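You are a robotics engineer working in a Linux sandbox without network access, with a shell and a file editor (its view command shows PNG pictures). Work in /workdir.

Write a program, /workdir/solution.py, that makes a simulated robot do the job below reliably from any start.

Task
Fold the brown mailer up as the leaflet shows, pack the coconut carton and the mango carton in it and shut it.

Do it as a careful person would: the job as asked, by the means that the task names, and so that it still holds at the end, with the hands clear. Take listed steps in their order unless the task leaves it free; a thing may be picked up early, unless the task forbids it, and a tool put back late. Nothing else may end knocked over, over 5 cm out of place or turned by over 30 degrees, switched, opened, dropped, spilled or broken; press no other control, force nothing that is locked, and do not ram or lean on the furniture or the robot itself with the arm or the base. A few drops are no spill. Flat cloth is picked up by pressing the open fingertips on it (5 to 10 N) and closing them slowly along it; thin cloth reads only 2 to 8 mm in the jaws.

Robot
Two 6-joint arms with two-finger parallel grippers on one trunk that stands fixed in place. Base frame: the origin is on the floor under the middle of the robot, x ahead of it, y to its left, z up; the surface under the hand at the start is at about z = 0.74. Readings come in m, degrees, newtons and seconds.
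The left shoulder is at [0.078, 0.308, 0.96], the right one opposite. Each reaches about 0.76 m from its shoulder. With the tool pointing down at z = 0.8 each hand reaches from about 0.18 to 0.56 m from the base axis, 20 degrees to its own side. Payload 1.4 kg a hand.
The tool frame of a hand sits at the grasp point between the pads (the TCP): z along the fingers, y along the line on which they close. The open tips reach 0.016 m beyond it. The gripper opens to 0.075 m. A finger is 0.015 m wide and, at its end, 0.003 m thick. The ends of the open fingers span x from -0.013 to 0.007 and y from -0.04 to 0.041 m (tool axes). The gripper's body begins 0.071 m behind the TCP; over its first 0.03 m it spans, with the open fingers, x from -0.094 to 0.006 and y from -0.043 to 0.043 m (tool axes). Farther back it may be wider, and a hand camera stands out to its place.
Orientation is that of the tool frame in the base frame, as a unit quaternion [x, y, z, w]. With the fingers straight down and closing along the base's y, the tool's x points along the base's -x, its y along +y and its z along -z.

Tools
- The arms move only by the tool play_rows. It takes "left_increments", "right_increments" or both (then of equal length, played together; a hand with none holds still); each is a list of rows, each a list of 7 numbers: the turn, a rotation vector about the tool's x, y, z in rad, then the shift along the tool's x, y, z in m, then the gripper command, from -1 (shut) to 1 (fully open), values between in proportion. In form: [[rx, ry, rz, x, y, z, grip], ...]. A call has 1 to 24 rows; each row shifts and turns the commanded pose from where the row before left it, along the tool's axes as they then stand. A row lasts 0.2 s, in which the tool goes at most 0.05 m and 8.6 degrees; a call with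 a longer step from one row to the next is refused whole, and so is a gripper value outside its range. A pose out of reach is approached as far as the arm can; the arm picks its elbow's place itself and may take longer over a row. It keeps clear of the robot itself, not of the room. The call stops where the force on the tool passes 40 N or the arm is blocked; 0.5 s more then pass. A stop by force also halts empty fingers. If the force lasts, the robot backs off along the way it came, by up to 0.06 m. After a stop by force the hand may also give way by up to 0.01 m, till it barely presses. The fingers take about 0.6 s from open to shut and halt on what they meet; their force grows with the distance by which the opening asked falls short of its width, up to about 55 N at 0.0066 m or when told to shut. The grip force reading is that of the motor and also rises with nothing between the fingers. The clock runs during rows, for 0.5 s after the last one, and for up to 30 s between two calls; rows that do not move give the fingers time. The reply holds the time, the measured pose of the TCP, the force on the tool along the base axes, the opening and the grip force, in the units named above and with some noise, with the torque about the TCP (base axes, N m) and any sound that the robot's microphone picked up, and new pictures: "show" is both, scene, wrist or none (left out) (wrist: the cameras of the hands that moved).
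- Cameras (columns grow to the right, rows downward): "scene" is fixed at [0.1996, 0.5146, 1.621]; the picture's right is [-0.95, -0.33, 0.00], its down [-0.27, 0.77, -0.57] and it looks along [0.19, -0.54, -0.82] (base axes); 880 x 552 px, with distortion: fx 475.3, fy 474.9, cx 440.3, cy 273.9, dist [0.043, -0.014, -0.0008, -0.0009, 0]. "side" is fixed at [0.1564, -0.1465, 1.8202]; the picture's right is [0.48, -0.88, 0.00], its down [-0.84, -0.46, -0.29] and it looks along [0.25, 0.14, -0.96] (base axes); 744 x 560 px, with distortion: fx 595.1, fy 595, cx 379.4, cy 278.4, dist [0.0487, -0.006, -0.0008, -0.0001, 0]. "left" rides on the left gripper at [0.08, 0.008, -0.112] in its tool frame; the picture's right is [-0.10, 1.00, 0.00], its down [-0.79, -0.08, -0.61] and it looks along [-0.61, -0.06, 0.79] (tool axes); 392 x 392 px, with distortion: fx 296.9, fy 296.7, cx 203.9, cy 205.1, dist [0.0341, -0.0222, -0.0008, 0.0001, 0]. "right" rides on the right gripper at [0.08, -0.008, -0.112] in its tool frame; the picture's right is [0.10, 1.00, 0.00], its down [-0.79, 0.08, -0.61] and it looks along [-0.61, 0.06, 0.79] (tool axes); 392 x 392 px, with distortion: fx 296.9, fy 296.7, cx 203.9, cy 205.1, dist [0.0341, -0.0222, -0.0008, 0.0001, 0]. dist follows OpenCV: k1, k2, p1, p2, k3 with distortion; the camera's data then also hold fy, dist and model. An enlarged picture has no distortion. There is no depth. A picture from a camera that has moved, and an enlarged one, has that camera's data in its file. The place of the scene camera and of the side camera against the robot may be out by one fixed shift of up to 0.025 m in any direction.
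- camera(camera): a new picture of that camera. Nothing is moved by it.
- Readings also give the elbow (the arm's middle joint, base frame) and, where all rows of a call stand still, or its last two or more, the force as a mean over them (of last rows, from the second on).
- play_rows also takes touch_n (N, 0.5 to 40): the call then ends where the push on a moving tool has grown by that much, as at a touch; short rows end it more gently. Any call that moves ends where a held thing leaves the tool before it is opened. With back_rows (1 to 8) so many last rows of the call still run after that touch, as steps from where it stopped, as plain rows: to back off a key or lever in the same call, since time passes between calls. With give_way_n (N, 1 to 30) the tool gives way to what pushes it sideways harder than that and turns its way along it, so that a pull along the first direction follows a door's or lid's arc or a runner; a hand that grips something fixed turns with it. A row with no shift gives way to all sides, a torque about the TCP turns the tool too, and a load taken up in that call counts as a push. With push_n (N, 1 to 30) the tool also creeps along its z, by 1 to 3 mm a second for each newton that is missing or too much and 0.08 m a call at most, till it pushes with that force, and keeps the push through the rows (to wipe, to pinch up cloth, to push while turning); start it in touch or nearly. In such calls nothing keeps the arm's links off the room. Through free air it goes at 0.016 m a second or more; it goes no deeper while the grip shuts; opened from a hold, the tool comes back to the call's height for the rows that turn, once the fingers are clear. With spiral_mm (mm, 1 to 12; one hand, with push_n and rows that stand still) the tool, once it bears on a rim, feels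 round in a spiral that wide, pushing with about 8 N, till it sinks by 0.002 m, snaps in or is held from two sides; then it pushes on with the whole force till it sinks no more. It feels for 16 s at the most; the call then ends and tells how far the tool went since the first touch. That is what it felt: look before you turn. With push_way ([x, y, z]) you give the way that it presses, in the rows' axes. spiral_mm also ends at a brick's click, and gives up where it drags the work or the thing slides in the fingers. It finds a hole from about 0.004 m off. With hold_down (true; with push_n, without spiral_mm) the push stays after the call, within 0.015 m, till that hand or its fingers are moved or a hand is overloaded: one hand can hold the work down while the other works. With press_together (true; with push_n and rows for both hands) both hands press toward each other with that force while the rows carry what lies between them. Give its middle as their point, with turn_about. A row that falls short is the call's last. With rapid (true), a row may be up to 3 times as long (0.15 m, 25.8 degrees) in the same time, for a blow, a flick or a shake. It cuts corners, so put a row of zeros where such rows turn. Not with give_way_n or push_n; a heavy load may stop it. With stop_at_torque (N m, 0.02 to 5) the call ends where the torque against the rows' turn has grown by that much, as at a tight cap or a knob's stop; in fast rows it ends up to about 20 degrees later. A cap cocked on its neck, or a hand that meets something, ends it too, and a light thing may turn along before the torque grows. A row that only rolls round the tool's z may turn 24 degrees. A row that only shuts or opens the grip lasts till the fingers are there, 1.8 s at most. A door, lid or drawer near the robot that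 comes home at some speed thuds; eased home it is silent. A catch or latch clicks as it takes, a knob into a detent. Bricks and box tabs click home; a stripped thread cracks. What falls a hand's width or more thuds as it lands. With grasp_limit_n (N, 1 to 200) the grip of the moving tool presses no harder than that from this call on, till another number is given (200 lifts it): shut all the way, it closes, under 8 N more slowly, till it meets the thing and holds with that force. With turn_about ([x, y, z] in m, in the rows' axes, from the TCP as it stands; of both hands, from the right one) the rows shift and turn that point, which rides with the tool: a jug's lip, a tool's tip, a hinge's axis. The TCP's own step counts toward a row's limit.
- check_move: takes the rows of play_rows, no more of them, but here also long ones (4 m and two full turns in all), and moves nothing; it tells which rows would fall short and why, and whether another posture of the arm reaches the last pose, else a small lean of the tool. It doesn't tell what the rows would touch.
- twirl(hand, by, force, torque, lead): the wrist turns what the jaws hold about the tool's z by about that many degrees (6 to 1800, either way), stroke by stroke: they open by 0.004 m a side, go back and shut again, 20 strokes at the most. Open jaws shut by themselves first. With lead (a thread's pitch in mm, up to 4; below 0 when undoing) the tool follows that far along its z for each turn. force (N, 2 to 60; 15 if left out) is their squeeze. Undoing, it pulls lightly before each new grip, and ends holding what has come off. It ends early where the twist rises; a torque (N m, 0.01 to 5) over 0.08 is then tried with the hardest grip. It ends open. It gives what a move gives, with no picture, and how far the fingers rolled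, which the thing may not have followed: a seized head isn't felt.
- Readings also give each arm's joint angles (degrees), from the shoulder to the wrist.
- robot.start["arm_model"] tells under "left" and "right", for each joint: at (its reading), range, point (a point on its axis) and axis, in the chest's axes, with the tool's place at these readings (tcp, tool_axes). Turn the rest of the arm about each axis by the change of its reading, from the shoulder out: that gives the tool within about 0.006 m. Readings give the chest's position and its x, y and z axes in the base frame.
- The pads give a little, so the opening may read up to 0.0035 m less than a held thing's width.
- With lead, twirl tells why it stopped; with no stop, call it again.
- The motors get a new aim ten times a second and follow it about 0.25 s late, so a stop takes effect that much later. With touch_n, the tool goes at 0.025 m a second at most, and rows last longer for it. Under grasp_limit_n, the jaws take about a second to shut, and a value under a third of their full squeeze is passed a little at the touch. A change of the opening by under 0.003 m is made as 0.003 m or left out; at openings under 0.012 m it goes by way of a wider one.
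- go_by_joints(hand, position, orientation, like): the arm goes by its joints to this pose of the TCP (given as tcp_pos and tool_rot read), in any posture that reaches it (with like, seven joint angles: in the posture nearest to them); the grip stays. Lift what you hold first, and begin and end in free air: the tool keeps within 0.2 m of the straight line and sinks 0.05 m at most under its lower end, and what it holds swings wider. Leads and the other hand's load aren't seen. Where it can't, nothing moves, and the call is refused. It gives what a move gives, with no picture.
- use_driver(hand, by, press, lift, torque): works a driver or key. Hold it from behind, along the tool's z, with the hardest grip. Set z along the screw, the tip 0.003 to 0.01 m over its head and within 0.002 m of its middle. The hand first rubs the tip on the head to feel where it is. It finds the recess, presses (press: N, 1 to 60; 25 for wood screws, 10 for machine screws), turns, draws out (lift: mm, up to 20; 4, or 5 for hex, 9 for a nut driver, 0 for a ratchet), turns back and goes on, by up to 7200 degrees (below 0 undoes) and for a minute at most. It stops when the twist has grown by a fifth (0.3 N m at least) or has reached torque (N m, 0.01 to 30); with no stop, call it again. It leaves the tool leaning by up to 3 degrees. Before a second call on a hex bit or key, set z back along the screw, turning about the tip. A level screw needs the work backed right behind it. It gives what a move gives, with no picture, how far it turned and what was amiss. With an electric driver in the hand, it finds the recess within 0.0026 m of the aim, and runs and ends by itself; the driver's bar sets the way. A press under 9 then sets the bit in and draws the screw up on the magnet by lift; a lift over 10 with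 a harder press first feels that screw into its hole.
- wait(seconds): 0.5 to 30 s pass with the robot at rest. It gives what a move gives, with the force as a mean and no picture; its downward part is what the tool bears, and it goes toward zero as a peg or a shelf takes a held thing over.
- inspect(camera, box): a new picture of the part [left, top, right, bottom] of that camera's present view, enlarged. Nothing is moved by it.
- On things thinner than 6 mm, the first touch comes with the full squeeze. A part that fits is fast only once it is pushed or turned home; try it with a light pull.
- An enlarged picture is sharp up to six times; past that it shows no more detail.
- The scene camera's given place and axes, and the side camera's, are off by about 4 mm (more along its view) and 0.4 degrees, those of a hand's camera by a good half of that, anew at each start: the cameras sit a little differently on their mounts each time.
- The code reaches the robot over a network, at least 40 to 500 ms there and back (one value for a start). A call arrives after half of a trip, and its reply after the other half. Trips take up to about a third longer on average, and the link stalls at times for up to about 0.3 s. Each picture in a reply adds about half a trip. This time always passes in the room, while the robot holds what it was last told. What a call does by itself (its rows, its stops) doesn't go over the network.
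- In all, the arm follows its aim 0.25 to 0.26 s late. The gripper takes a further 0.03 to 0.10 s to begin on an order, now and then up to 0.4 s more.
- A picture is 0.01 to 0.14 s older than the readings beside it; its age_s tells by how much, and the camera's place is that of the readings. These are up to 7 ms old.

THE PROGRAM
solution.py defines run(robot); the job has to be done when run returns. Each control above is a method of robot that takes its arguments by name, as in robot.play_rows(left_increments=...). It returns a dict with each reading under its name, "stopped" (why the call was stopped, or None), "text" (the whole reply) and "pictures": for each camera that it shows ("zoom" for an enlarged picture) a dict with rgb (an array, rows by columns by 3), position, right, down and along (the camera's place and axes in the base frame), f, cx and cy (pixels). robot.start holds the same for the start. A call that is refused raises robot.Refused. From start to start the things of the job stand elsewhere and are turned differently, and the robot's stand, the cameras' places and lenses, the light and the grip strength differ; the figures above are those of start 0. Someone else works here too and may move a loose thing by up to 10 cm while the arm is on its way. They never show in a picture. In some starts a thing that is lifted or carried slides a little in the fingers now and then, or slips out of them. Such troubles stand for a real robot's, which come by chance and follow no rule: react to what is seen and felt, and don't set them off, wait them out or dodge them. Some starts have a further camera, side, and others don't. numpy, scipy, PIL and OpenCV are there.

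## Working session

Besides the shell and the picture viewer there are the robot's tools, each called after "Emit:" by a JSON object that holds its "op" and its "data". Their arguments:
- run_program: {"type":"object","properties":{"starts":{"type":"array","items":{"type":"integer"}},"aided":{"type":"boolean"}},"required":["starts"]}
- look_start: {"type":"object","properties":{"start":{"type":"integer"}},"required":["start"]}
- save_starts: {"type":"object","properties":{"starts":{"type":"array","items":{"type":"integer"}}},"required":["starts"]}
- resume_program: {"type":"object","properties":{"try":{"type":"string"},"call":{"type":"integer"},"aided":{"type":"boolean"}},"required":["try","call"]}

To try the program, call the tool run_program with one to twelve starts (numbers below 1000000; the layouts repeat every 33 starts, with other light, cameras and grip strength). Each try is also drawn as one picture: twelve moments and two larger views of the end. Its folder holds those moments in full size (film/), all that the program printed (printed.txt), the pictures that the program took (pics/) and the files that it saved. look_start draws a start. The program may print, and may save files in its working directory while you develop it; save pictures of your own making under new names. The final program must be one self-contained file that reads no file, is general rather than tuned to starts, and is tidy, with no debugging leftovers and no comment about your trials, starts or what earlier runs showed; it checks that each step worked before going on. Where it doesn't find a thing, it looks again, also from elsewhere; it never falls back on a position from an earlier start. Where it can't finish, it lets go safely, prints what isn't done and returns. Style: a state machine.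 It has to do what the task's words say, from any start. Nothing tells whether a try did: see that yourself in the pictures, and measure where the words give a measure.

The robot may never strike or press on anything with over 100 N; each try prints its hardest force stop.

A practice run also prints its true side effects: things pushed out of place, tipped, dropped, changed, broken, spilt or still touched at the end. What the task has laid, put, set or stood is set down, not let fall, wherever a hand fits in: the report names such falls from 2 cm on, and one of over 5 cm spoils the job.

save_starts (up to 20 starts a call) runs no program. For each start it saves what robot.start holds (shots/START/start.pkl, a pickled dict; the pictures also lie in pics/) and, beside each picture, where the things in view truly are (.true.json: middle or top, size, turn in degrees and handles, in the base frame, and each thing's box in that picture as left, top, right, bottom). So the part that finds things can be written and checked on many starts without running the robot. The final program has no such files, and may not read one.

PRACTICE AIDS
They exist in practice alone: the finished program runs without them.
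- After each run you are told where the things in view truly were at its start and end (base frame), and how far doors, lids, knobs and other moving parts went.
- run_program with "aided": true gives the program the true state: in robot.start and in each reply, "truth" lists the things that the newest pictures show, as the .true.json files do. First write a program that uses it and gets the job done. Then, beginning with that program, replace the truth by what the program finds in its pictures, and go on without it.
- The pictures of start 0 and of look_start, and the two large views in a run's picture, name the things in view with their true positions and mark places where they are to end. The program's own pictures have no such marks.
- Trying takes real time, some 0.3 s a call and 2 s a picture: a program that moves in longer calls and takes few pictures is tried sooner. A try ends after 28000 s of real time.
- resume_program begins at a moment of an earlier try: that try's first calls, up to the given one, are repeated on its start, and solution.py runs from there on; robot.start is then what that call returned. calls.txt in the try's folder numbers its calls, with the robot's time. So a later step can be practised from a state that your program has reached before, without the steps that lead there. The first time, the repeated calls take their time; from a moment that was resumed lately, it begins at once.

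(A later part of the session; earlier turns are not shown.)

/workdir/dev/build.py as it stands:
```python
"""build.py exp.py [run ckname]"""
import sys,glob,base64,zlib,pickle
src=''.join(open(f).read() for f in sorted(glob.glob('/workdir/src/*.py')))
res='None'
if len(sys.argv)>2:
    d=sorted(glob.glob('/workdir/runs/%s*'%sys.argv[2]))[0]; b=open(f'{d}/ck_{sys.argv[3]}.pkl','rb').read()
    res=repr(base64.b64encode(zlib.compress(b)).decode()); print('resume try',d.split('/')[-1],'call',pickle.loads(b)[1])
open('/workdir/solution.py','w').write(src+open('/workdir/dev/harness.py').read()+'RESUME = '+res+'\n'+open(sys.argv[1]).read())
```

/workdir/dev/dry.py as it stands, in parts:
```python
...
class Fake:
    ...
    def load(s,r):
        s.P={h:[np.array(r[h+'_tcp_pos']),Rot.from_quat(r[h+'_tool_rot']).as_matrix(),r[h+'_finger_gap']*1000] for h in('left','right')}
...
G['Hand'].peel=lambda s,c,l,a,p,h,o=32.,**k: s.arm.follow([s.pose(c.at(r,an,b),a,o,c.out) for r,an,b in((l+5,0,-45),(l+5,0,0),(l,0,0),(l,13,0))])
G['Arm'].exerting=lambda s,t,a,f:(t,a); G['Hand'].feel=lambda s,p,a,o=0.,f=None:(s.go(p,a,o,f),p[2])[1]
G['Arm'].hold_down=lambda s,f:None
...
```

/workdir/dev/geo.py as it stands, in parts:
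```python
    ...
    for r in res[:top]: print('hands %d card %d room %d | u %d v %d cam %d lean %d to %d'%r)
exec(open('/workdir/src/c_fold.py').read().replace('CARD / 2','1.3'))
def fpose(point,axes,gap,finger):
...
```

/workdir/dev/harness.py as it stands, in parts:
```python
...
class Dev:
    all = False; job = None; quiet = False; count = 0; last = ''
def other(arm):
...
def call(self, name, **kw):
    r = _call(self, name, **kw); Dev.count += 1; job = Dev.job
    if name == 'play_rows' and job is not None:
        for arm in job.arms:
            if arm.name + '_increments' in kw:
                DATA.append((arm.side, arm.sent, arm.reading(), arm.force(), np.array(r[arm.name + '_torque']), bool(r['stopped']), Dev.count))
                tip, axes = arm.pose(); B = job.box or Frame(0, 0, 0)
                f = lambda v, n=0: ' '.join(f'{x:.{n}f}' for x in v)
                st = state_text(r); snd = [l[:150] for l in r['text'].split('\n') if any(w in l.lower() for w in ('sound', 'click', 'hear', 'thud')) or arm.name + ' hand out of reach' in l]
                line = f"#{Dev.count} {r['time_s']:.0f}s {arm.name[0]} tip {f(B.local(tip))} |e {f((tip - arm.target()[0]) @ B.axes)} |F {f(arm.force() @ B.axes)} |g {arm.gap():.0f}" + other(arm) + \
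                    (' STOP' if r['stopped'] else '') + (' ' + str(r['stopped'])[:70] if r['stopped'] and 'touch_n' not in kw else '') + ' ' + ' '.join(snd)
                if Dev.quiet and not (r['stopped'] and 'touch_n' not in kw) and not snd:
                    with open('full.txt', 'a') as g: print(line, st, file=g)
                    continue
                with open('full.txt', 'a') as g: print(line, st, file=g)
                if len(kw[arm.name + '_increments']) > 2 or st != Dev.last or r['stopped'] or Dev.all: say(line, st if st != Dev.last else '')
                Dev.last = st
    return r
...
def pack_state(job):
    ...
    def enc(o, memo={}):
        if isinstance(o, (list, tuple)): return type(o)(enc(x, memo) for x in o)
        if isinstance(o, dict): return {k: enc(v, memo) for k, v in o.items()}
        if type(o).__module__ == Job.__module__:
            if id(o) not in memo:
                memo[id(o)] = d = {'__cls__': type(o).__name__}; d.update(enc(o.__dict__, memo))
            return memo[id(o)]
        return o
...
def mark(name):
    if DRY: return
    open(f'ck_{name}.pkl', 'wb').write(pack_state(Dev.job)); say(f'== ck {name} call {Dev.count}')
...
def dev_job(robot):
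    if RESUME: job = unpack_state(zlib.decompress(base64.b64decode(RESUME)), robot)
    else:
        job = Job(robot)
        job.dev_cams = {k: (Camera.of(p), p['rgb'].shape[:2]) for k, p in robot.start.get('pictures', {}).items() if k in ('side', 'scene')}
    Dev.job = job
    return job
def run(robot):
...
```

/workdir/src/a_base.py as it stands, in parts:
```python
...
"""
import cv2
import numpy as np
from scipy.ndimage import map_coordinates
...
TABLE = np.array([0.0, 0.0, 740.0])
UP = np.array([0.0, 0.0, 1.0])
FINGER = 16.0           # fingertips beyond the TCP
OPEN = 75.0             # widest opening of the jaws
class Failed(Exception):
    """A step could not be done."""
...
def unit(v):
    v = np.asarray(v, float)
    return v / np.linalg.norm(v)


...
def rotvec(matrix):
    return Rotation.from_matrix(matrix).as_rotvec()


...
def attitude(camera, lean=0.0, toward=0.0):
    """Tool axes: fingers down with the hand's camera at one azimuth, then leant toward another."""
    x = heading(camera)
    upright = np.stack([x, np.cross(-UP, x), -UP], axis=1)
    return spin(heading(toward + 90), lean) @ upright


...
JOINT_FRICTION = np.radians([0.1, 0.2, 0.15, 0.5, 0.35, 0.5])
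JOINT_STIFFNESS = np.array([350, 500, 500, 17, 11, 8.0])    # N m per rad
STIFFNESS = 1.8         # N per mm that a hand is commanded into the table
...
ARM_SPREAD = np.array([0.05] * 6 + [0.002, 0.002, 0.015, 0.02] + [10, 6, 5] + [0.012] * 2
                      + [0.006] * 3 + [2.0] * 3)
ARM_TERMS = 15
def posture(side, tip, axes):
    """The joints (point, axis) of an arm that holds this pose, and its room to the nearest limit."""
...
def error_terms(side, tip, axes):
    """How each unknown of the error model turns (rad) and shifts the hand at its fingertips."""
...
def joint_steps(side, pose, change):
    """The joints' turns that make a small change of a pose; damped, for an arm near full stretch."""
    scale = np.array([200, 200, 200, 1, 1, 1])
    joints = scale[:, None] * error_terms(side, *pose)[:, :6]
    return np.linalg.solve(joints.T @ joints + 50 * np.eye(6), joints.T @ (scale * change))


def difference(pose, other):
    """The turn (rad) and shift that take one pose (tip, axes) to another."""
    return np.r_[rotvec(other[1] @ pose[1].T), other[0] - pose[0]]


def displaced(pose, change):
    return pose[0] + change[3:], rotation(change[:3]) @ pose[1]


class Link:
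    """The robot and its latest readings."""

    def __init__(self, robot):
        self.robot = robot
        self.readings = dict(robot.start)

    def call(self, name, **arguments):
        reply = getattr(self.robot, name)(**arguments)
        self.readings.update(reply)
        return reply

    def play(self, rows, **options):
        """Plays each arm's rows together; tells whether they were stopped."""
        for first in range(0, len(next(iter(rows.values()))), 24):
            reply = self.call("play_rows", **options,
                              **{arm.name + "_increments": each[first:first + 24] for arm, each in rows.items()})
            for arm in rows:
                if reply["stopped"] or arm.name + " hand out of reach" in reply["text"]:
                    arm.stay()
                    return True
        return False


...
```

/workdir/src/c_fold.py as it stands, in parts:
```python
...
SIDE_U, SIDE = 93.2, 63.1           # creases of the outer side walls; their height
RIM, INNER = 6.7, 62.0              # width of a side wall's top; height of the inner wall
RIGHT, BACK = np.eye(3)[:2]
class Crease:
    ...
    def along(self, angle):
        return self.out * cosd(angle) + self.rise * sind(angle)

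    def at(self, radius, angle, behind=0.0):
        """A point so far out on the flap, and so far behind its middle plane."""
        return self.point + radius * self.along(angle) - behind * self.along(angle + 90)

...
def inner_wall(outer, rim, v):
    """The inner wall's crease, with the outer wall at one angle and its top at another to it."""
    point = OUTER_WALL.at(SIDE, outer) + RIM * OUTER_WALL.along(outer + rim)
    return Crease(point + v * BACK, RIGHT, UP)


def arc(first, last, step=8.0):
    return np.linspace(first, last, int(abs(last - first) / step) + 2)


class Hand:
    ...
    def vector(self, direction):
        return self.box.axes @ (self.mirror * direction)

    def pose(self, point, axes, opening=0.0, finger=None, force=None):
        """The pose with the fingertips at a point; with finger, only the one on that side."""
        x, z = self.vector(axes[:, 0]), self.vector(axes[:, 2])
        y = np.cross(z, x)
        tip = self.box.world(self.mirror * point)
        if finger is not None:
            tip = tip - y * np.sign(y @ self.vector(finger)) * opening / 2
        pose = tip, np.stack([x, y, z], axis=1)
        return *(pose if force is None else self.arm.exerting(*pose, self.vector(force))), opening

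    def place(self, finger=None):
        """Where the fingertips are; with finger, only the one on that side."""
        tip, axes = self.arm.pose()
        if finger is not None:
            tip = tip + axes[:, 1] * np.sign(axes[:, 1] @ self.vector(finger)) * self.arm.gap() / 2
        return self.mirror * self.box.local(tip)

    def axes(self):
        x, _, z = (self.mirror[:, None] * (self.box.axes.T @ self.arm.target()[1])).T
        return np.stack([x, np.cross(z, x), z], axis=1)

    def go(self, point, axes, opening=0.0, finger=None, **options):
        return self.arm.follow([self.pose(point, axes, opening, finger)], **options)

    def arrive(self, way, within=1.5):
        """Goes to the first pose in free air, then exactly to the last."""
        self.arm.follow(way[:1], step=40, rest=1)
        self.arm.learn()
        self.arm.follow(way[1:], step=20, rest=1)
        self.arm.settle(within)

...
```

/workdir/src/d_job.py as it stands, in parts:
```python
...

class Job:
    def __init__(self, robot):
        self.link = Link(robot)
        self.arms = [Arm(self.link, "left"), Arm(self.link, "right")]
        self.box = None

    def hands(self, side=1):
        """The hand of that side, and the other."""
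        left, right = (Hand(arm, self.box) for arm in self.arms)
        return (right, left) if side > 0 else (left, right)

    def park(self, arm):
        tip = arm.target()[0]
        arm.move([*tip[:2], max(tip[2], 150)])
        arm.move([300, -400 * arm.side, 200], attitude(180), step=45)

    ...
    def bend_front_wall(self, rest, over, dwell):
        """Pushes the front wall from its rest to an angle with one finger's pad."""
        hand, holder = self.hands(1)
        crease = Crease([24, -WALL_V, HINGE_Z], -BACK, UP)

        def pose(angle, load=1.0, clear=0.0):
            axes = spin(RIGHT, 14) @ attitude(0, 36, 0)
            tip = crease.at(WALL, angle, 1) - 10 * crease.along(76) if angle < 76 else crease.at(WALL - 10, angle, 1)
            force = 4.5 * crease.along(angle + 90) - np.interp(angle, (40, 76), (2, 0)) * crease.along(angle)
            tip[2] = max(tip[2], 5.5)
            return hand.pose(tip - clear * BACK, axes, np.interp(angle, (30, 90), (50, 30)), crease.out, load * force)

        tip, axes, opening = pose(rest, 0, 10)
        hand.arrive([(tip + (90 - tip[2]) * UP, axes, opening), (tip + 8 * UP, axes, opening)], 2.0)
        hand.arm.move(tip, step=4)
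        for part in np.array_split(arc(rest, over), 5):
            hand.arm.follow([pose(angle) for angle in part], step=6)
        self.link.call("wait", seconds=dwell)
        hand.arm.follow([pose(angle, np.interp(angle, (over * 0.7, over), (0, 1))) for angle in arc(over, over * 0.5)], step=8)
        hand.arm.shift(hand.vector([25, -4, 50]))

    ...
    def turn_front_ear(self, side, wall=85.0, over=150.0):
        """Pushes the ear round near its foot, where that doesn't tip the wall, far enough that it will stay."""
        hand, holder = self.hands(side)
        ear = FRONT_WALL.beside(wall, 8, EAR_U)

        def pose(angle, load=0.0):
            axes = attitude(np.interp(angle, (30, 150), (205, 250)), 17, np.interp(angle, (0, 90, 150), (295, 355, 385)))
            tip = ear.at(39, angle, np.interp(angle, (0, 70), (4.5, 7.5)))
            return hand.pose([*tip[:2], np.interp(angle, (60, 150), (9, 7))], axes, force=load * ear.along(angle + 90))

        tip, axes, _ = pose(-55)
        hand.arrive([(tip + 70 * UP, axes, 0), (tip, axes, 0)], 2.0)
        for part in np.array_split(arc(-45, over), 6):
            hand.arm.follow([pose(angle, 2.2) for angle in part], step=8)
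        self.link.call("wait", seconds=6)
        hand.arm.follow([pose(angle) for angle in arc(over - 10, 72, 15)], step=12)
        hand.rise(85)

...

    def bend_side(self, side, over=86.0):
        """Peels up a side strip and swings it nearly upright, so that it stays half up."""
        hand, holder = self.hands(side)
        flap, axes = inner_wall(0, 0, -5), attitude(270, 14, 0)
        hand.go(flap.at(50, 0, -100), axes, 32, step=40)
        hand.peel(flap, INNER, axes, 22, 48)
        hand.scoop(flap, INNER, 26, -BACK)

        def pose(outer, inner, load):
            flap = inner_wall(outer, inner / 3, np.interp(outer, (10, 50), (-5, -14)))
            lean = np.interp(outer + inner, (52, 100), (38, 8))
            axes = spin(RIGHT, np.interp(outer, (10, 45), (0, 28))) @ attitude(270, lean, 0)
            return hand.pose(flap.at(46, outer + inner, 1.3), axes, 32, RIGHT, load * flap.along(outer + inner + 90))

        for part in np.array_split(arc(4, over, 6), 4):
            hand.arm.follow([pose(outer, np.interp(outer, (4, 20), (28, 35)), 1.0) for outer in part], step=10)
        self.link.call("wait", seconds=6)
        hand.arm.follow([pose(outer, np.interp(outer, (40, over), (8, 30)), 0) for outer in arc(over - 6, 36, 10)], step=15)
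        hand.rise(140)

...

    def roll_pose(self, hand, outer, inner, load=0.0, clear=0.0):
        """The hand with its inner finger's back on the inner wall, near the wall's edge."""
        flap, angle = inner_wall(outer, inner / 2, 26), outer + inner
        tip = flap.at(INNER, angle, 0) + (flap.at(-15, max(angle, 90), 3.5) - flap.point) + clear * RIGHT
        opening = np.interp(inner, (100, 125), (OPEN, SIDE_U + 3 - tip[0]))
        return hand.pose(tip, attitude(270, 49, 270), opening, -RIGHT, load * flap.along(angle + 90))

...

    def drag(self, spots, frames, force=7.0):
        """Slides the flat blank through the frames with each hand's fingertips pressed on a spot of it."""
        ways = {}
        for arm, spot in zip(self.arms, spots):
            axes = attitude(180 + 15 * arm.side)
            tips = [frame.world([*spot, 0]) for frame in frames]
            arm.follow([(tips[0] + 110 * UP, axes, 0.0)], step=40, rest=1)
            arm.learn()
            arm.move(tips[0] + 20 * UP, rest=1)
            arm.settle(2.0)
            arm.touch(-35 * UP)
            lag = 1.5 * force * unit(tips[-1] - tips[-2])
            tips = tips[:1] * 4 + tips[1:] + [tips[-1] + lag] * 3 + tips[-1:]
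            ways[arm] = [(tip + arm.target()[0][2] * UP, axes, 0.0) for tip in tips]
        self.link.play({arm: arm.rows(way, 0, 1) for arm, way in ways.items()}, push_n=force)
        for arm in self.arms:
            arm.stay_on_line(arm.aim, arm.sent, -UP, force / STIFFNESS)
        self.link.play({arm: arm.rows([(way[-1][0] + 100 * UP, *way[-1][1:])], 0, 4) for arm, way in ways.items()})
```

```bash
cd /workdir; head -17 runs/054*/log.txt | sed 's/beR=[89][0-9] //g; s/feR=[89][0-9] //g' | cut -c1-200; grep -a -h "^#33[0-9]" runs/053*/full.txt | head -0
```

```text
#326 670s r tip 88 36 37 |e -2 10 15 |F 1 1 1 |g 16 STOP stopped in row 4 (right hand): the held thing left the tool; the comma  [378 0 2 -91/0] back=86 beL=74 feL=85 inR=101 outR=89 topR=68
#327 671s r tip 91 37 37 |e 2 0 0 |F 0 -1 -1 |g 9  [378 1 2 -91/0] back=86 beL=74 feL=85 inR=111 outR=90 topR=69
#328 673s r tip 91 37 37 |e 2 0 0 |F 0 1 1 |g 9  [378 0 2 -91/0] back=86 beL=74 feL=85 inR=111 outR=90 topR=69
#329 674s r tip 90 36 37 |e 2 -0 0 |F -2 1 0 |g 9  
#330 676s r tip 91 38 35 |e 3 2 2 |F 2 -5 10 |g 9  [378 1 2 -91/0] back=86 beL=74 feL=85 inR=111 outR=90 topR=69
#331 677s r tip 91 40 35 |e 3 4 5 |F 3 -7 13 |g 9  [380 1 2 -90/0] back=86 beL=74 feL=85 inR=111 outR=90 topR=69
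#332 679s r tip 90 42 35 |e 2 5 7 |F 3 -7 14 |g 9  
#333 680s r tip 90 44 34 |e 2 8 10 |F 4 -9 17 |g 9  [382 2 2 -90/0] back=87 beL=73 feL=85 inR=111 outR=90 topR=69
#334 682s r tip 89 46 34 |e 1 9 12 |F 5 -10 19 |g 9  [383 2 2 -89/0] back=87 beL=73 feL=85 inR=111 outR=90 topR=69
#335 683s r tip 89 48 34 |e 0 11 14 |F 5 -11 21 |g 9  [385 2 2 -89/1] back=87 beL=73 feL=85 inR=111 outR=90 topR=69
#336 685s r tip 88 49 34 |e -0 12 16 |F 6 -11 22 |g 9  [385 3 3 -89/1] back=87 beL=73 feL=85 inR=111 outR=90 topR=69
#337 686s r tip 88 50 33 |e -0 14 17 |F 5 -12 24 |g 9  [386 3 3 -88/1] back=87 beL=73 feL=85 inR=111 outR=90 topR=69
#338 688s r tip 87 51 33 |e -1 15 18 |F 6 -13 24 |g 9  [387 3 3 -88/1] back=87 beL=73 feL=85 inR=111 outR=90 topR=69
#339 689s r tip 87 52 33 |e -1 15 19 |F 6 -13 24 |g 9  
#340 691s r tip 87 53 33 |e -1 16 20 |F 6 -12 26 |g 9  [388 4 3 -88/1] back=87 beL=73 feL=85 inR=111 outR=90 topR=69
#341 692s r tip 86 54 32 |e -2 18 21 |F 6 -14 27 |g 10  [389 4 3 -88/1] back=87 beL=73 feL=85 inR=110 outR=90 topR=70
#342 694s r tip 85 51 27 |e -4 15 15 |F 3 -3 15 |g 13  [388 3 3 -88/1] back=87 beL=72 feL=85 inR=104 outR=90 topR=70
```

```bash
cd /workdir; cat > /tmp/q.py <<'E'
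import pickle,numpy as np,sys,glob
exec(open('/workdir/src/a_base.py').read())
np.set_printoptions(precision=3,suppress=True,linewidth=150)
R=[]
for d in sorted(glob.glob('/workdir/runs/04[4-9]*')+glob.glob('/workdir/runs/05*')):
  try: D=pickle.load(open(d+'/data.pkl','rb'))
  except: continue
  bad={1:0,-1:0}
  for side,sent,rd,F,T,st,n in D:
    if st: continue
    J=error_terms(side,*rd)[:,:6]
    dq=np.linalg.solve(J,difference(sent,rd))
    Tt=T+np.cross(-16*rd[1][:,2]/1000,F)
    tau=J[:3].T@Tt+J[3:].T@F/1000
    R.append(np.r_[side,dq,tau])
R=np.array(R); print(len(R))
for s in (1,-1):
  r=R[R[:,0]==s]
  for j in range(6):
    A=np.c_[r[:,7+j],np.ones(len(r))]; y=r[:,1+j]
    w=np.ones(len(y))
    for _ in range(10):
        x=np.linalg.lstsq(A*w[:,None],y*w,rcond=None)[0]; e=y-A@x; w=1/np.sqrt(1+(e/(2*np.median(abs(e))))**2)
    print(s,j+1,'k',round(1/x[0],1),'bias deg',round(np.degrees(x[1]),2),'mad deg',round(np.degrees(np.median(abs(e))),2),'tau range',np.percentile(r[:,7+j],[2,98]))
E
python /tmp/q.py; grep -a -h -o "held thing left.*" runs/054*/full.txt | head -2; grep -rn "held thing" runs/054*/printed.txt | head -3
```

```text
646
1 1 k 725.9 bias deg -0.1 mad deg 0.2 tau range [-1.534  1.537]
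1 2 k 264.8 bias deg 0.71 mad deg 0.55 tau range [-8.588  0.756]
1 3 k -765.1 bias deg -0.97 mad deg 0.84 tau range [-3.284  1.25 ]
1 4 k 48.9 bias deg -0.19 mad deg 1.07 tau range [-1.167  0.844]
1 5 k 17.9 bias deg 0.4 mad deg 0.66 tau range [-0.958  0.637]
1 6 k 8.6 bias deg 0.77 mad deg 0.67 tau range [-0.463  0.258]
-1 1 k 359.6 bias deg -0.13 mad deg 0.24 tau range [-0.88   2.347]
-1 2 k 517.5 bias deg 0.11 mad deg 0.49 tau range [-9.018  0.956]
-1 3 k 557.4 bias deg 0.05 mad deg 0.46 tau range [-3.805  1.331]
-1 4 k 2682.6 bias deg 0.66 mad deg 1.45 tau range [-0.997  1.099]
-1 5 k 15.9 bias deg 1.16 mad deg 1.06 tau range [-1.128  0.828]
-1 6 k 16.5 bias deg 0.3 mad deg 0.71 tau range [-0.308  0.405]
held thing left the tool; the comma  [378 0 2 -91/0] back=86 beL=74 beR=89 feL=85 feR=90 inR=101 outR=89 topR=68
held thing left the tool; the comman  [407 6 2 -90/1] back=84 beL=90 beR=90 feL=90 feR=90 inL=76 inR=109 outL=90 outR=90 topL=88 topR=71
```

```bash
cd /workdir; cat > /tmp/q.py <<'E'
import pickle,numpy as np,sys,glob
exec(open('/workdir/src/a_base.py').read())
np.set_printoptions(precision=2,suppress=True,linewidth=150)
for run,lo,hi in (('054',329,341),('054',402,409),('053',329,333)):
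  D=pickle.load(open(glob.glob(f'/workdir/runs/{run}*')[0]+'/data.pkl','rb')); print(run)
  r0=None
  for side,sent,rd,F,T,st,n in D:
    if not lo<=n<=hi or (n-lo)%2: continue
    J=error_terms(side,*rd)[:,:6]
    dq=np.linalg.solve(J,difference(sent,rd))
    Tt=T+np.cross(-16*rd[1][:,2]/1000,F)
    tau=J[:3].T@Tt+J[3:].T@F/1000
    if r0 is None: r0=rd
    print(n,'dq',np.degrees(dq),'tau',tau,'moved',np.degrees(np.linalg.solve(J,difference(r0,rd))))
E
python /tmp/q.py
```

```text
054
329 dq [ 0.11  0.03  0.16  0.21 -0.65  0.07] tau [ 0.3  -0.17 -0.73 -0.23  0.18  0.  ] moved [ 0. -0. -0.  0.  0. -0.]
331 dq [-0.07 -0.5   0.04 -0.42 -1.38 -0.76] tau [ 0.68 -3.41 -0.25 -0.2  -0.46 -0.3 ] moved [-0.09  1.16  0.01 -2.13 -0.85 -0.8 ]
333 dq [-0.05 -0.77  0.08 -1.63 -1.99 -1.55] tau [ 0.99 -4.67 -0.5  -0.51 -0.6  -0.39] moved [ 0.01  2.32  0.11 -4.82 -1.58 -1.57]
335 dq [-0.13 -0.92  0.05 -2.78 -2.36 -2.19] tau [ 1.07 -6.07 -0.83 -0.87 -0.79 -0.45] moved [-0.01  3.34  0.1  -7.16 -2.06 -2.21]
337 dq [-0.05 -0.86 -0.06 -3.54 -2.83 -2.57] tau [ 1.65 -6.9  -1.19 -1.18 -0.73 -0.45] moved [ 0.08  4.21 -0.03 -8.7  -2.63 -2.62]
339 dq [ 0.14 -0.7  -0.15 -4.28 -3.41 -2.99] tau [ 1.58 -7.05 -0.88 -1.14 -0.76 -0.5 ] moved [  0.27   5.01  -0.17 -10.06  -3.3   -3.08]
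341 dq [ 0.02 -0.65 -0.21 -5.06 -3.2  -3.49] tau [ 1.81 -8.04 -1.12 -1.42 -0.79 -0.56] moved [  0.16   5.61  -0.27 -11.34  -3.18  -3.6 ]
054
402 dq [ 0.22  0.4  -0.15 -0.66  1.76  0.18] tau [ 2.05  0.01 -0.21  0.13  0.55  0.04] moved [ 0. -0. -0.  0.  0. -0.]
404 dq [ 0.2  -0.05 -0.44 -0.16  1.9   0.33] tau [ 0.92 -3.34 -1.15 -0.22  0.41  0.12] moved [-0.04  0.57 -0.26 -0.2   0.16  0.12]
406 dq [-0.04 -0.26 -0.56 -0.55  2.6   0.9 ] tau [ 0.35 -6.11 -1.12 -0.35  0.62  0.28] moved [-0.3   1.57 -0.37 -1.81  0.88  0.65]
408 dq [-0.05 -0.57 -0.51 -0.79  2.73  1.37] tau [ 0.73 -6.45 -1.56 -0.47  0.73  0.33] moved [-0.33  1.84 -0.31 -2.62  1.01  1.09]
053
329 dq [-0.12 -0.2  -0.15  0.73 -0.57 -0.63] tau [-0.85 -1.22  0.25  0.07 -0.73 -0.33] moved [ 0. -0. -0.  0.  0. -0.]
331 dq [-0.1  -1.   -0.16  1.55 -0.47 -0.86] tau [ 0.   -6.77 -2.   -0.58 -0.45 -0.25] moved [ 0.02  0.4   0.04 -0.43 -0.01 -0.23]
333 dq [-0.17 -1.4  -0.17  1.83 -1.08 -1.03] tau [ 0.46 -8.31 -1.57 -0.37 -0.63 -0.29] moved [-0.04  1.22  0.05 -1.38 -0.74 -0.4 ]
```

```bash
cd /workdir; cp -r src /tmp/src_v1; python - <<'E'
s=open('src/a_base.py').read()
s=s.replace("import cv2\nimport numpy as np","from typing import NamedTuple\n\nimport cv2\nimport numpy as np")
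a=s.index('class Link:')
s=s[:a]+'''class Pose(NamedTuple):
    """A hand's fingertips, axes and opening, and how far the load that it exerts bends each joint."""
    tip: np.ndarray
    axes: np.ndarray
    opening: float = 0.0
    strain: np.ndarray = np.zeros(6)

    def moved(self, by):
        return self._replace(tip=self.tip + by)


class Link:
    """The robot and its latest readings."""

    def __init__(self, robot):
        self.robot = robot
        self.readings = dict(robot.start)
        self.clicks = 0

    def call(self, name, **arguments):
        reply = getattr(self.robot, name)(**arguments)
        self.readings.update(reply)
        self.clicks += sum(line.count("click") for line in reply["text"].splitlines() if line.startswith("heard"))
        return reply

    def play(self, rows, **options):
        """Plays each arm's rows together; tells why they were stopped, if they were."""
        for first in range(0, len(next(iter(rows.values()))), 24):
            reply = self.call("play_rows", **options,
                              **{arm.name + "_increments": each[first:first + 24] for arm, each in rows.items()})
            for arm in rows:
                if reply["stopped"] or arm.name + " hand out of reach" in reply["text"]:
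                    arm.stay()
                    return reply["stopped"] or "out of reach"
        return None


class Arm:
    """One arm, moved by the true place of the point between its fingertips.

    The aim is the pose that it should read. The pose sent leads the aim by what each soft
    joint loses: a steady part, learnt in free air, its friction, and its strain under a load."""

    def __init__(self, link, name):
        self.link, self.name = link, name
        self.side = 1 if name == "right" else -1
        self.model = np.zeros(len(ARM_SPREAD))
        self.steady, self.friction, self.strain = np.zeros((3, 6))
        self.aim = self.sent = self.reading()
        self.opening = self.gap()

    def reading(self):
        axes = Rotation.from_quat(self.link.readings[self.name + "_tool_rot"]).as_matrix()
        tcp = np.array(self.link.readings[self.name + "_tcp_pos"]) * 1000 - TABLE
        return tcp + FINGER * axes[:, 2], axes

    def gap(self):
        return self.link.readings[self.name + "_finger_gap"] * 1000

    def force(self):
        return np.array(self.link.readings[self.name + "_contact_force"])

    def error(self, pose):
        return error_terms(self.side, *pose[:2])[:, :ARM_TERMS] @ self.model[:ARM_TERMS]

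    def as_read(self, pose):
        return displaced(pose, -self.error(displaced(pose, -self.error(pose))))

    def pose(self):
        return Pose(*displaced(self.reading(), self.error(self.reading())), self.gap())

    def target(self):
        return Pose(*displaced(self.aim, self.error(self.aim)), self.opening)

    def exerting(self, pose, force, at=(0.0, 0.0, 0.0)):
        """The pose with a force exerted at a point of the hand, given in its axes from the fingertips."""
        wrench = np.r_[np.cross(pose.axes @ at, force), force] / 1000
        return pose._replace(strain=wrench @ error_terms(self.side, *pose[:2])[:, :6] / JOINT_STIFFNESS)

    def room(self, pose):
        return posture(self.side, *self.as_read(pose))[1]

    def stay(self):
        """Takes the pose where the arm has stopped as its aim."""
        self.aim = self.sent = self.reading()
        self.steady, self.strain = np.zeros((2, 6))

    def stay_on_line(self, aim, sent, way, beyond=0.0):
        """The robot has ended a move along a line by itself, with its command so far beyond the hand."""
        tip = self.reading()[0]
        self.aim = aim[0] + way * ((tip - aim[0]) @ way), aim[1]
        self.sent = sent[0] + way * ((tip - sent[0]) @ way + beyond), sent[1]
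        self.steady = joint_steps(self.side, self.aim, difference(self.aim, self.sent)) - self.friction - self.strain

    def lead(self, step):
        self.friction = np.clip(self.friction + 6 * step, -JOINT_FRICTION, JOINT_FRICTION)

    def miss(self):
        return np.linalg.norm(self.reading()[0] - self.aim[0])

    def learn(self, most=25.0):
        """Adds what lies between the hand and its aim to the steady lead."""
        step = joint_steps(self.side, self.aim, difference(self.reading(), self.aim))
        step *= min(0.85, most / (self.miss() + 1e-6))
        self.steady += step
        self.lead(step)

    def row(self, aim):
        joints = error_terms(self.side, *aim)[:, :6]
        self.lead(joint_steps(self.side, aim, difference(self.aim, aim)))
        change = difference(self.sent, displaced(aim, joints @ (self.steady + self.friction + self.strain)))
        change /= max(1.0, np.linalg.norm(change[:3]) / 0.145, np.linalg.norm(change[3:]) / 47)
        (tip, axes), (next_tip, next_axes) = self.sent, displaced(self.sent, change)
        self.aim, self.sent = aim, (next_tip, next_axes)
        shift = axes.T @ (next_tip - tip - FINGER * (next_axes[:, 2] - axes[:, 2])) / 1000
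        grip = np.clip(2 * self.opening / OPEN - 1, -1, 1)
        return [float(value) for value in (*rotvec(axes.T @ next_axes), *shift, grip)]

    def rows(self, way, step, count=None):
        """Rows through the poses of a way, at most step mm each."""
        rows = []
        last = self.target()._replace(strain=self.strain)
        for pose in way:
            change, bend = difference(last, pose), pose.strain - last.strain
            size = max(np.linalg.norm(change[3:]) / step, np.linalg.norm(change[:3]) / 0.12,
                       np.abs(bend * [600, 600, 400, 200, 150, 50]).max() / step)
            parts = count or int(size + 0.999) or 1
            for share in np.arange(1, parts + 1) / parts:
                self.opening = last.opening + share * (pose.opening - last.opening)
                self.strain = last.strain + share * bend
                rows.append(self.row(self.as_read(displaced(last, share * change))))
            last = pose
        return rows

    def rest_rows(self, count):
        return [self.row(self.aim) for _ in range(count)]

    def play(self, rows, **options):
        return self.link.play({self: rows}, **options)

    def follow(self, way, step=30.0, rest=0, **options):
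        """Goes through the poses; where card only slides between the jaws, it goes on."""
        for _ in range(3):
            steady = self.steady.copy()
            stop = self.play(self.rows(way, step) + self.rest_rows(rest), **options)
            if not stop or "left the tool" not in stop:
                break
            self.steady = steady
            way = way[int(np.argmin([np.linalg.norm(pose.tip - self.pose().tip) for pose in way])):]
        return stop

    def stroke(self, way, parts, step=8.0, **options):
        """Follows a way against a flap, and between its parts makes up for what the hand falls behind."""
        steady = self.steady.copy()
        for part in np.array_split(np.arange(len(way)), parts):
            if part[0]:
                self.learn(6.0)
            self.follow([way[k] for k in part], step, **options)
        self.steady, self.strain = steady, self.strain + self.steady - steady

    def move(self, tip=None, axes=None, opening=None, **options):
        now = self.target()
        return self.follow([Pose(now.tip if tip is None else np.asarray(tip, float),
                                 now.axes if axes is None else axes,
                                 now.opening if opening is None else opening)], **options)

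    def shift(self, by, **options):
        return self.move(self.target().tip + by, **options)

    def grip(self, opening, rest=3, **options):
        """Moves the fingers alone."""
        return self.follow([self.target()._replace(opening=opening, strain=self.strain)], rest=rest, **options)

    def settle(self, within=1.2):
        """Corrects a small miss; a larger one that stays means that something is in the way."""
        steady = self.steady.copy()
        for _ in range(3):
            if self.miss() < within and np.linalg.norm(difference(self.reading(), self.aim)[:3]) < 0.015:
                return
            self.learn(4.0)
            self.play(self.rest_rows(2))
        if self.miss() > 5:
            self.steady = steady
            raise Failed(f"something is in the {self.name} hand's way")

    def touch(self, by, force=4.0):
        """Goes slowly by so much, or until it meets something."""
        aim, sent = self.aim, self.sent
        met = self.shift(by, step=5.0, touch_n=force)
        if met:
            self.stay_on_line(aim, sent, unit(by))
        return bool(met)

    def hold_down(self, force):
        steady = self.steady
        self.play(self.rest_rows(5), push_n=force, hold_down=True, push_way=(-self.sent[1][2]).tolist())
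        self.stay_on_line(self.aim, self.sent, -UP, force / STIFFNESS)
        self.steady, self.strain = steady, self.strain + self.steady - steady
'''
open('src/a_base.py','w').write(s)

s=open('src/c_fold.py').read()
s=s.replace('''        pose = tip, np.stack([x, y, z], axis=1)
        return *(pose if force is None else self.arm.exerting(*pose, self.vector(force))), opening''','''        pose = Pose(tip, np.stack([x, y, z], axis=1), opening)
        return pose if force is None else self.arm.exerting(pose, self.vector(force))''')
s=s.replace("tip, axes = self.arm.pose()\n","tip, axes = self.arm.pose()[:2]\n")
s=s.replace("self.arm.target()[1]","self.arm.target().axes")
open('src/c_fold.py','w').write(s)

s=open('src/d_job.py').read()
s=s.replace("tip = arm.target()[0]\n","tip = arm.target().tip\n")
s=s.replace('''        tip, axes, opening = pose(rest, 0, 10)
        hand.arrive([(tip + (90 - tip[2]) * UP, axes, opening), (tip + 8 * UP, axes, opening)], 2.0)
        hand.arm.move(tip, step=4)''','''        start = pose(rest, 0, 10)
        hand.arrive([start.moved((90 - start.tip[2]) * UP), start.moved(8 * UP)], 2.0)
        hand.arm.follow([start], step=4)''')
s=s.replace('''        tip, axes, _ = pose(-55)
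        hand.arrive([(tip + 70 * UP, axes, 0), (tip, axes, 0)], 2.0)''','''        hand.arrive([pose(-55).moved(70 * UP), pose(-55)], 2.0)''')
s=s.replace('''        for part in np.array_split(arc(4, over, 6), 4):
            hand.arm.follow([pose(outer, np.interp(outer, (4, 20), (28, 35)), 1.0) for outer in part], step=10)
''','''        hand.arm.stroke([pose(outer, np.interp(outer, (4, 20), (28, 35)), 1.0) for outer in arc(4, over, 6)], 5, 10)
''').replace("def bend_side(self, side, over=86.0)","def bend_side(self, side, over=80.0)")
a=s.index('    def roll_pose('); b=s.index('    def drag(')
s=s[:a]+'''    def roll_pose(self, hand, outer, inner, load=0.0, drag=0.0):
        """The hand with its inner finger's back on the inner wall, near the wall's edge."""
        flap, angle = inner_wall(outer, inner / 2, ROLL_V), outer + inner
        tip = flap.at(INNER, angle) + flap.at(-17, max(angle, 90), 3.5) - flap.point
        opening = np.interp(inner, (100, 125), (OPEN, SIDE_U + 3 - tip[0]))
        return hand.pose(tip, ROLL_AXES, opening, -RIGHT, load * flap.along(angle + 90) - drag * UP)

    def roll_side(self, side, rest=40.0):
        """One finger carries the inner wall over the ears and down; the other meets it outside the outer wall."""
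        hand, holder = self.hands(side)
        start = self.roll_pose(hand, rest - 6, 16).moved(hand.vector(10 * RIGHT))
        hand.arrive([start.moved(60 * UP), start], 3.0)
        way = [self.roll_pose(hand, outer, np.interp(outer, (rest, rest + 15, 88), (18, 35, 40)), 1.0)
               for outer in arc(rest, 88)]
        way += [self.roll_pose(hand, 90, inner, np.interp(inner, (40, 110, 130), (1.5, 2.5, 0)),
                               np.interp(inner, (110, 130), (0, 2.5))) for inner in arc(46, 165)]
        hand.arm.stroke(way, 9, 7, grasp_limit_n=25)

    def seat_side(self, side):
        """Squeezes the rolled wall so that its tabs stand over their slots, and presses its top with the jaws' root."""
        hand, holder = self.hands(side)
        arm, clicks = hand.arm, self.link.clicks
        pose, told = hand.pose([SIDE_U - RIM / 2, ROLL_V, 17], ROLL_AXES, 16), 12.0

        def bear(force, opening):
            way = force * hand.vector([0, 0.15, -1])
            arm.follow([arm.exerting(pose._replace(opening=opening), way, JAW_ROOT)], step=6, rest=2)

        bear(told, 16)
        arm.grip(0, 4)
        arm.grip(0, 1, grasp_limit_n=8)
        for opening, force in ((0, 20), (0, 27), (0, 33), (14, 30), (14, 34)):
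            told += np.clip(force - arm.force()[2], -8, 8)
            bear(told, opening)

'''+s[b:]
s=s.replace("[(tips[0] + 110 * UP, axes, 0.0)]","[Pose(tips[0] + 110 * UP, axes)]").replace("[(tip + arm.target()[0][2] * UP, axes, 0.0) for tip in tips]","[Pose(tip + arm.target().tip[2] * UP, axes) for tip in tips]").replace("[(way[-1][0] + 100 * UP, *way[-1][1:])]","[way[-1].moved(100 * UP)]")
s=s.replace("class Job:","ROLL_AXES, ROLL_V = attitude(270, 45, 270), 23.0    # the hand leans clear of the upright lid\nJAW_ROOT = np.array([6.5, 0.0, -73.0])              # where the jaws cross, from the fingertips\n\n\nclass Job:")
open('src/d_job.py','w').write(s)

s=open('dev/harness.py').read()
s=s.replace("tip, axes = arm.pose(); B","tip, axes = arm.pose()[:2]; B").replace("    tip, axes = arm.pose()\n    pic","    pic")
s=s.replace("str(r['stopped'])[:70]","str(r['stopped'])[:260 if not Dev.told else 70]").replace("                if Dev.quiet and not","                Dev.told = Dev.told or bool(r['stopped'] and 'touch_n' not in kw)\n                if Dev.quiet and not").replace("all = False; job","told = False; all = False; job")
s=s.replace("    Dev.job = job\n","    for a in job.arms:\n        if not hasattr(a, 'strain'): a.strain = np.zeros(6)\n    if not hasattr(job.link, 'clicks'): job.link.clicks = 0\n    Dev.job = job\n")
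s=s.replace("if isinstance(o, (list, tuple)): return type(o)(enc(x, memo) for x in o)","if isinstance(o, (list, tuple)): return (list if isinstance(o, list) else tuple)(enc(x, memo) for x in o)")
open('dev/harness.py','w').write(s)
s=open('dev/dry.py').read()
s=s.replace("G['Arm'].exerting=lambda s,t,a,f:(t,a)","G['Arm'].exerting=lambda s,p,f,at=0:p")
open('dev/dry.py','w').write(s)
E
cat > /tmp/e3.py <<'E'
def experiment(job):
    Dev.quiet = False; Dev.all = True
    hand, holder = job.hands(1)
    hand.go([130, -30, 150], attitude(270, 30, 270), 75)
    job.roll_side(1, 35); mark('rolled')
    job.seat_side(1); mark('seated')
E
python dev/build.py /tmp/e3.py 047 nudged
```

```text
resume try 047_start32 call 312
```

Emit:
{"op": "resume_program", "data": {"try": "047_start32", "call": 312, "aided": true}}

```text
start 32: the program ran to its end; ended at 684 s after 23 calls; force stops 0; side effects: mailer left back ear is still touched; mailer right inner is still touched; mailer right roll is still touched; picture: runs/055_start32/film.png
truly, at the start (base frame, m): brown mailer middle [0.347, -0.007, 0.741], turned -97.0 degrees; coconut carton middle [0.411, 0.362, 0.75], turned -127.0 degrees; brown mailer inside top [0.351, -0.007, 0.743], turned -97.0 degrees; mango carton middle [0.432, -0.413, 0.75], turned 156.0 degrees; brown mailer left inner wall middle [0.369, 0.186, 0.741], turned to 0.0 degrees (shut 90.0, open 0.0); brown mailer left wall top middle [0.365, 0.152, 0.741], turned to 0.0 degrees (shut 90.0, open 0.0); brown mailer right inner wall middle [0.325, -0.2, 0.741], turned to 0.0 degrees (shut 90.0, open 0.0); brown mailer right wall top middle [0.329, -0.166, 0.741], turned to 0.0 degrees (shut 90.0, open 0.0); brown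 mailer left outer wall middle [0.361, 0.117, 0.741], turned to -0.0 degrees (shut 90.0, open 0.0); brown mailer right outer wall middle [0.333, -0.131, 0.741], turned to -0.0 degrees (shut 90.0, open 0.0); brown mailer right back ear middle [0.42, -0.131, 0.741], turned to 0.0 degrees (shut 90.0, open 0.0); brown mailer left front ear middle [0.274, 0.117, 0.741], turned to -0.0 degrees (shut 90.0, open 0.0); brown mailer left back ear middle [0.446, 0.097, 0.741], turned to 0.0 degrees (shut 90.0, open 0.0); brown mailer right front ear middle [0.248, -0.111, 0.741], turned to -0.0 degrees (shut 90.0, open 0.0); brown mailer right lid wing middle [0.509, -0.131, 0.741], turned to 0.0 degrees (shut 90.0, open 0.0); brown mailer back wall middle [0.435, -0.017, 0.741], turned to -0.0 degrees (shut 90.0, open 0.0)
truly, at the end (base frame, m): brown mailer middle [0.376, -0.002, 0.742], turned -91.0 degrees; coconut carton middle [0.411, 0.362, 0.75], turned -127.0 degrees; brown mailer inside top [0.38, -0.002, 0.743], turned -91.0 degrees; mango carton middle [0.432, -0.413, 0.75], turned 156.0 degrees; brown mailer right outer wall middle [0.373, -0.095, 0.773], turned to 90.4 degrees (shut 90.0, open 0.0); brown mailer right inner wall middle [0.374, -0.089, 0.773], turned to 89.9 degrees (shut 90.0, open 0.0); brown mailer left back ear middle [0.413, 0.094, 0.773], turned to 73.7 degrees (shut 90.0, open 0.0); brown mailer right front ear middle [0.343, -0.091, 0.771], turned to 90.0 degrees (shut 90.0, open 0.0); brown mailer right wall top middle [0.374, -0.091, 0.804], turned to 90.5 degrees (shut 90.0, open 0.0); brown mailer left front ear middle [0.347, 0.091, 0.771], turned to 84.8 degrees (shut 90.0, open 0.0); brown mailer left outer wall middle [0.379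, 0.123, 0.742], turned to 0.0 degrees (shut 90.0, open 0.0); brown mailer left wall top middle [0.38, 0.158, 0.742], turned to -0.1 degrees (shut 90.0, open 0.0); brown mailer left lid wing middle [0.443, 0.102, 0.86], turned to 0.5 degrees (shut 90.0, open 0.0); brown mailer left inner wall middle [0.38, 0.192, 0.742], turned to 0.0 degrees (shut 90.0, open 0.0); brown mailer back wall middle [0.434, -0.003, 0.773], turned to 86.0 degrees (shut 90.0, open 0.0); brown mailer front wall middle [0.32, -0.001, 0.773], turned to 91.1 degrees (shut 90.0, open 0.0)
truly, parts that move: brown mailer left inner wall turns from 90 (shut) to 0 (open) degrees: 0 at the start, 0 to 0 on the way, 0 at the end; brown mailer left wall top turns from 90 (shut) to 0 (open) degrees: 0 at the start, -0.1 to 0 on the way, -0.1 at the end; brown mailer right inner wall turns from 90 (shut) to 0 (open) degrees: 0 at the start, 0 to 110.4 on the way, 89.9 at the end; brown mailer right wall top turns from 90 (shut) to 0 (open) degrees: 0 at the start, 0 to 98.7 on the way, 90.5 at the end; brown mailer left outer wall turns from 90 (shut) to 0 (open) degrees: -0 at the start, -0 to 0.1 on the way, 0 at the end; brown mailer right outer wall turns from 90 (shut) to 0 (open) degrees: -0 at the start, -0 to 90.4 on the way, 90.4 at the end; brown mailer right back ear turns from 90 (shut) to 0 (open) degrees: 0 at the start, 0 to 90.1 on the way, 90 at the end; brown mailer left front ear turns from 90 (shut) to 0 (open) degrees: -0 at the start, -0 to 84.9 on the way, 84.8 at the end
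```

```bash
cd /workdir; cat > dev/last.sh <<'E'
#!/bin/bash
d=$(ls -d /workdir/runs/* | tail -1); echo $d; cat $d/log.txt | tail -${1:-60} | sed -E "s/(${2:-zzz})=-?[0-9]+ ?//g" | cut -c1-${3:-330}
E
dev/last.sh 100 'be.|fe.'
```

```text
/workdir/runs/055_start32
#313 646s r tip 134 -31 146 |e 4 -1 -4 |F -2 1 0 |g 75  [378 -2 1 -91/0] back=86 front=92 inR=14 topR=4
#314 648s r tip 253 18 110 |e 4 -5 -13 |F 0 0 2 |g 75  [377 -2 1 -91/0] back=86 front=92 inR=14 topR=4
#315 649s r tip 246 24 65 |e -3 1 2 |F -0 -0 2 |g 75  [377 -2 1 -91/0] back=86 front=92 inR=14 outR=35 topR=4
#316 651s r tip 247 24 64 |e -1 1 1 |F -1 -1 2 |g 75  
#317 654s r tip 179 26 104 |e -3 3 3 |F 2 -1 0 |g 75  [377 -2 1 -91/0] back=86 inR=20 outR=60 topR=8
#318 656s r tip 138 23 113 |e 2 0 1 |F 2 -1 1 |g 75  [377 -2 1 -91/0] back=86 inR=21 outR=78 topR=9
#319 659s r tip 101 24 108 |e 3 1 4 |F 4 -2 -0 |g 75  [377 -2 1 -91/0] inR=30 outR=90 topR=16
#320 660s r tip 84 24 92 |e -2 1 4 |F 0 1 3 |g 75  [377 -2 1 -91/0] inR=35 outR=90 topR=35
#321 662s r tip 81 21 67 |e 0 -2 -2 |F 1 -1 3 |g 75  [377 -2 1 -91/0] back=86 inR=36 outR=90 topR=61
#322 664s r tip 74 24 52 |e -1 1 2 |F 0 0 3 |g 58  [377 -2 1 -91/0] back=86 inR=37 outR=89 topR=76
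#323 665s r tip 76 22 38 |e 2 -1 -0 |F 1 -1 4 |g 44  [377 -2 1 -91/0] back=86 inR=38 outR=90 topR=93
#324 666s r tip 81 23 30 |e 2 -0 0 |F 2 -1 5 |g 34  [377 -1 1 -91/0] back=86 inR=50 outR=90 topR=99
#325 668s r tip 84 24 25 |e 0 1 2 |F 1 -0 0 |g 24 STOP stopped in row 2 (right hand): the held thing left the tool; the commanded pose is now the measured one  [378 0 2 -91/0] back=86 inR=76 outR=89 topR=86
#326 669s r tip 86 16 21 |e 2 -7 -2 |F -4 2 -0 |g 24 STOP stopped in row 1 (right hand): the held thing left the tool; the comma  [376 -1 2 -92/0] back=86 front=91 inR=75 outR=89 topR=89
#327 670s r tip 87 14 19 |e 3 -9 -4 |F -1 -0 1 |g 24  [375 -2 1 -92/0] back=86 front=91 inR=75 outR=89 topR=89
== ck rolled call 327
#328 672s r tip 91 17 19 |e 1 -6 2 |F -2 -1 3 |g 17  [376 -2 1 -91/0] back=86 inR=96 outR=90 topR=75
#329 675s r tip 94 17 19 |e 4 -6 2 |F -2 1 0 |g 9  [376 -2 1 -91/0] back=86 inR=110 outR=90 topR=70
#330 676s r tip 94 17 19 |e 5 -6 2 |F -2 2 1 |g 9  
#331 678s r tip 94 16 18 |e 4 -7 1 |F -3 2 2 |g 9  [376 -2 1 -91/0] back=86 inR=110 outR=90 topR=71
#332 679s r tip 95 15 17 |e 5 -8 -0 |F -2 -1 9 |g 9  [376 -2 1 -91/0] back=86 inR=106 outR=90 topR=75
#333 681s r tip 95 14 14 |e 6 -9 -3 |F -1 -1 11 |g 10 heard: click, click [376 -2 1 -91/0] back=86 inR=100 outR=90 topR=81
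#334 682s r tip 98 10 9 |e 8 -13 -8 |F -1 0 14 |g 15  [376 -2 2 -91/0] back=86 inR=95 outR=90 topR=86
#335 684s r tip 99 8 7 |e 9 -15 -10 |F -1 -2 24 |g 15  [376 -2 2 -91/0] back=86 inR=90 outR=90 topR=90
== ck seated call 335
```

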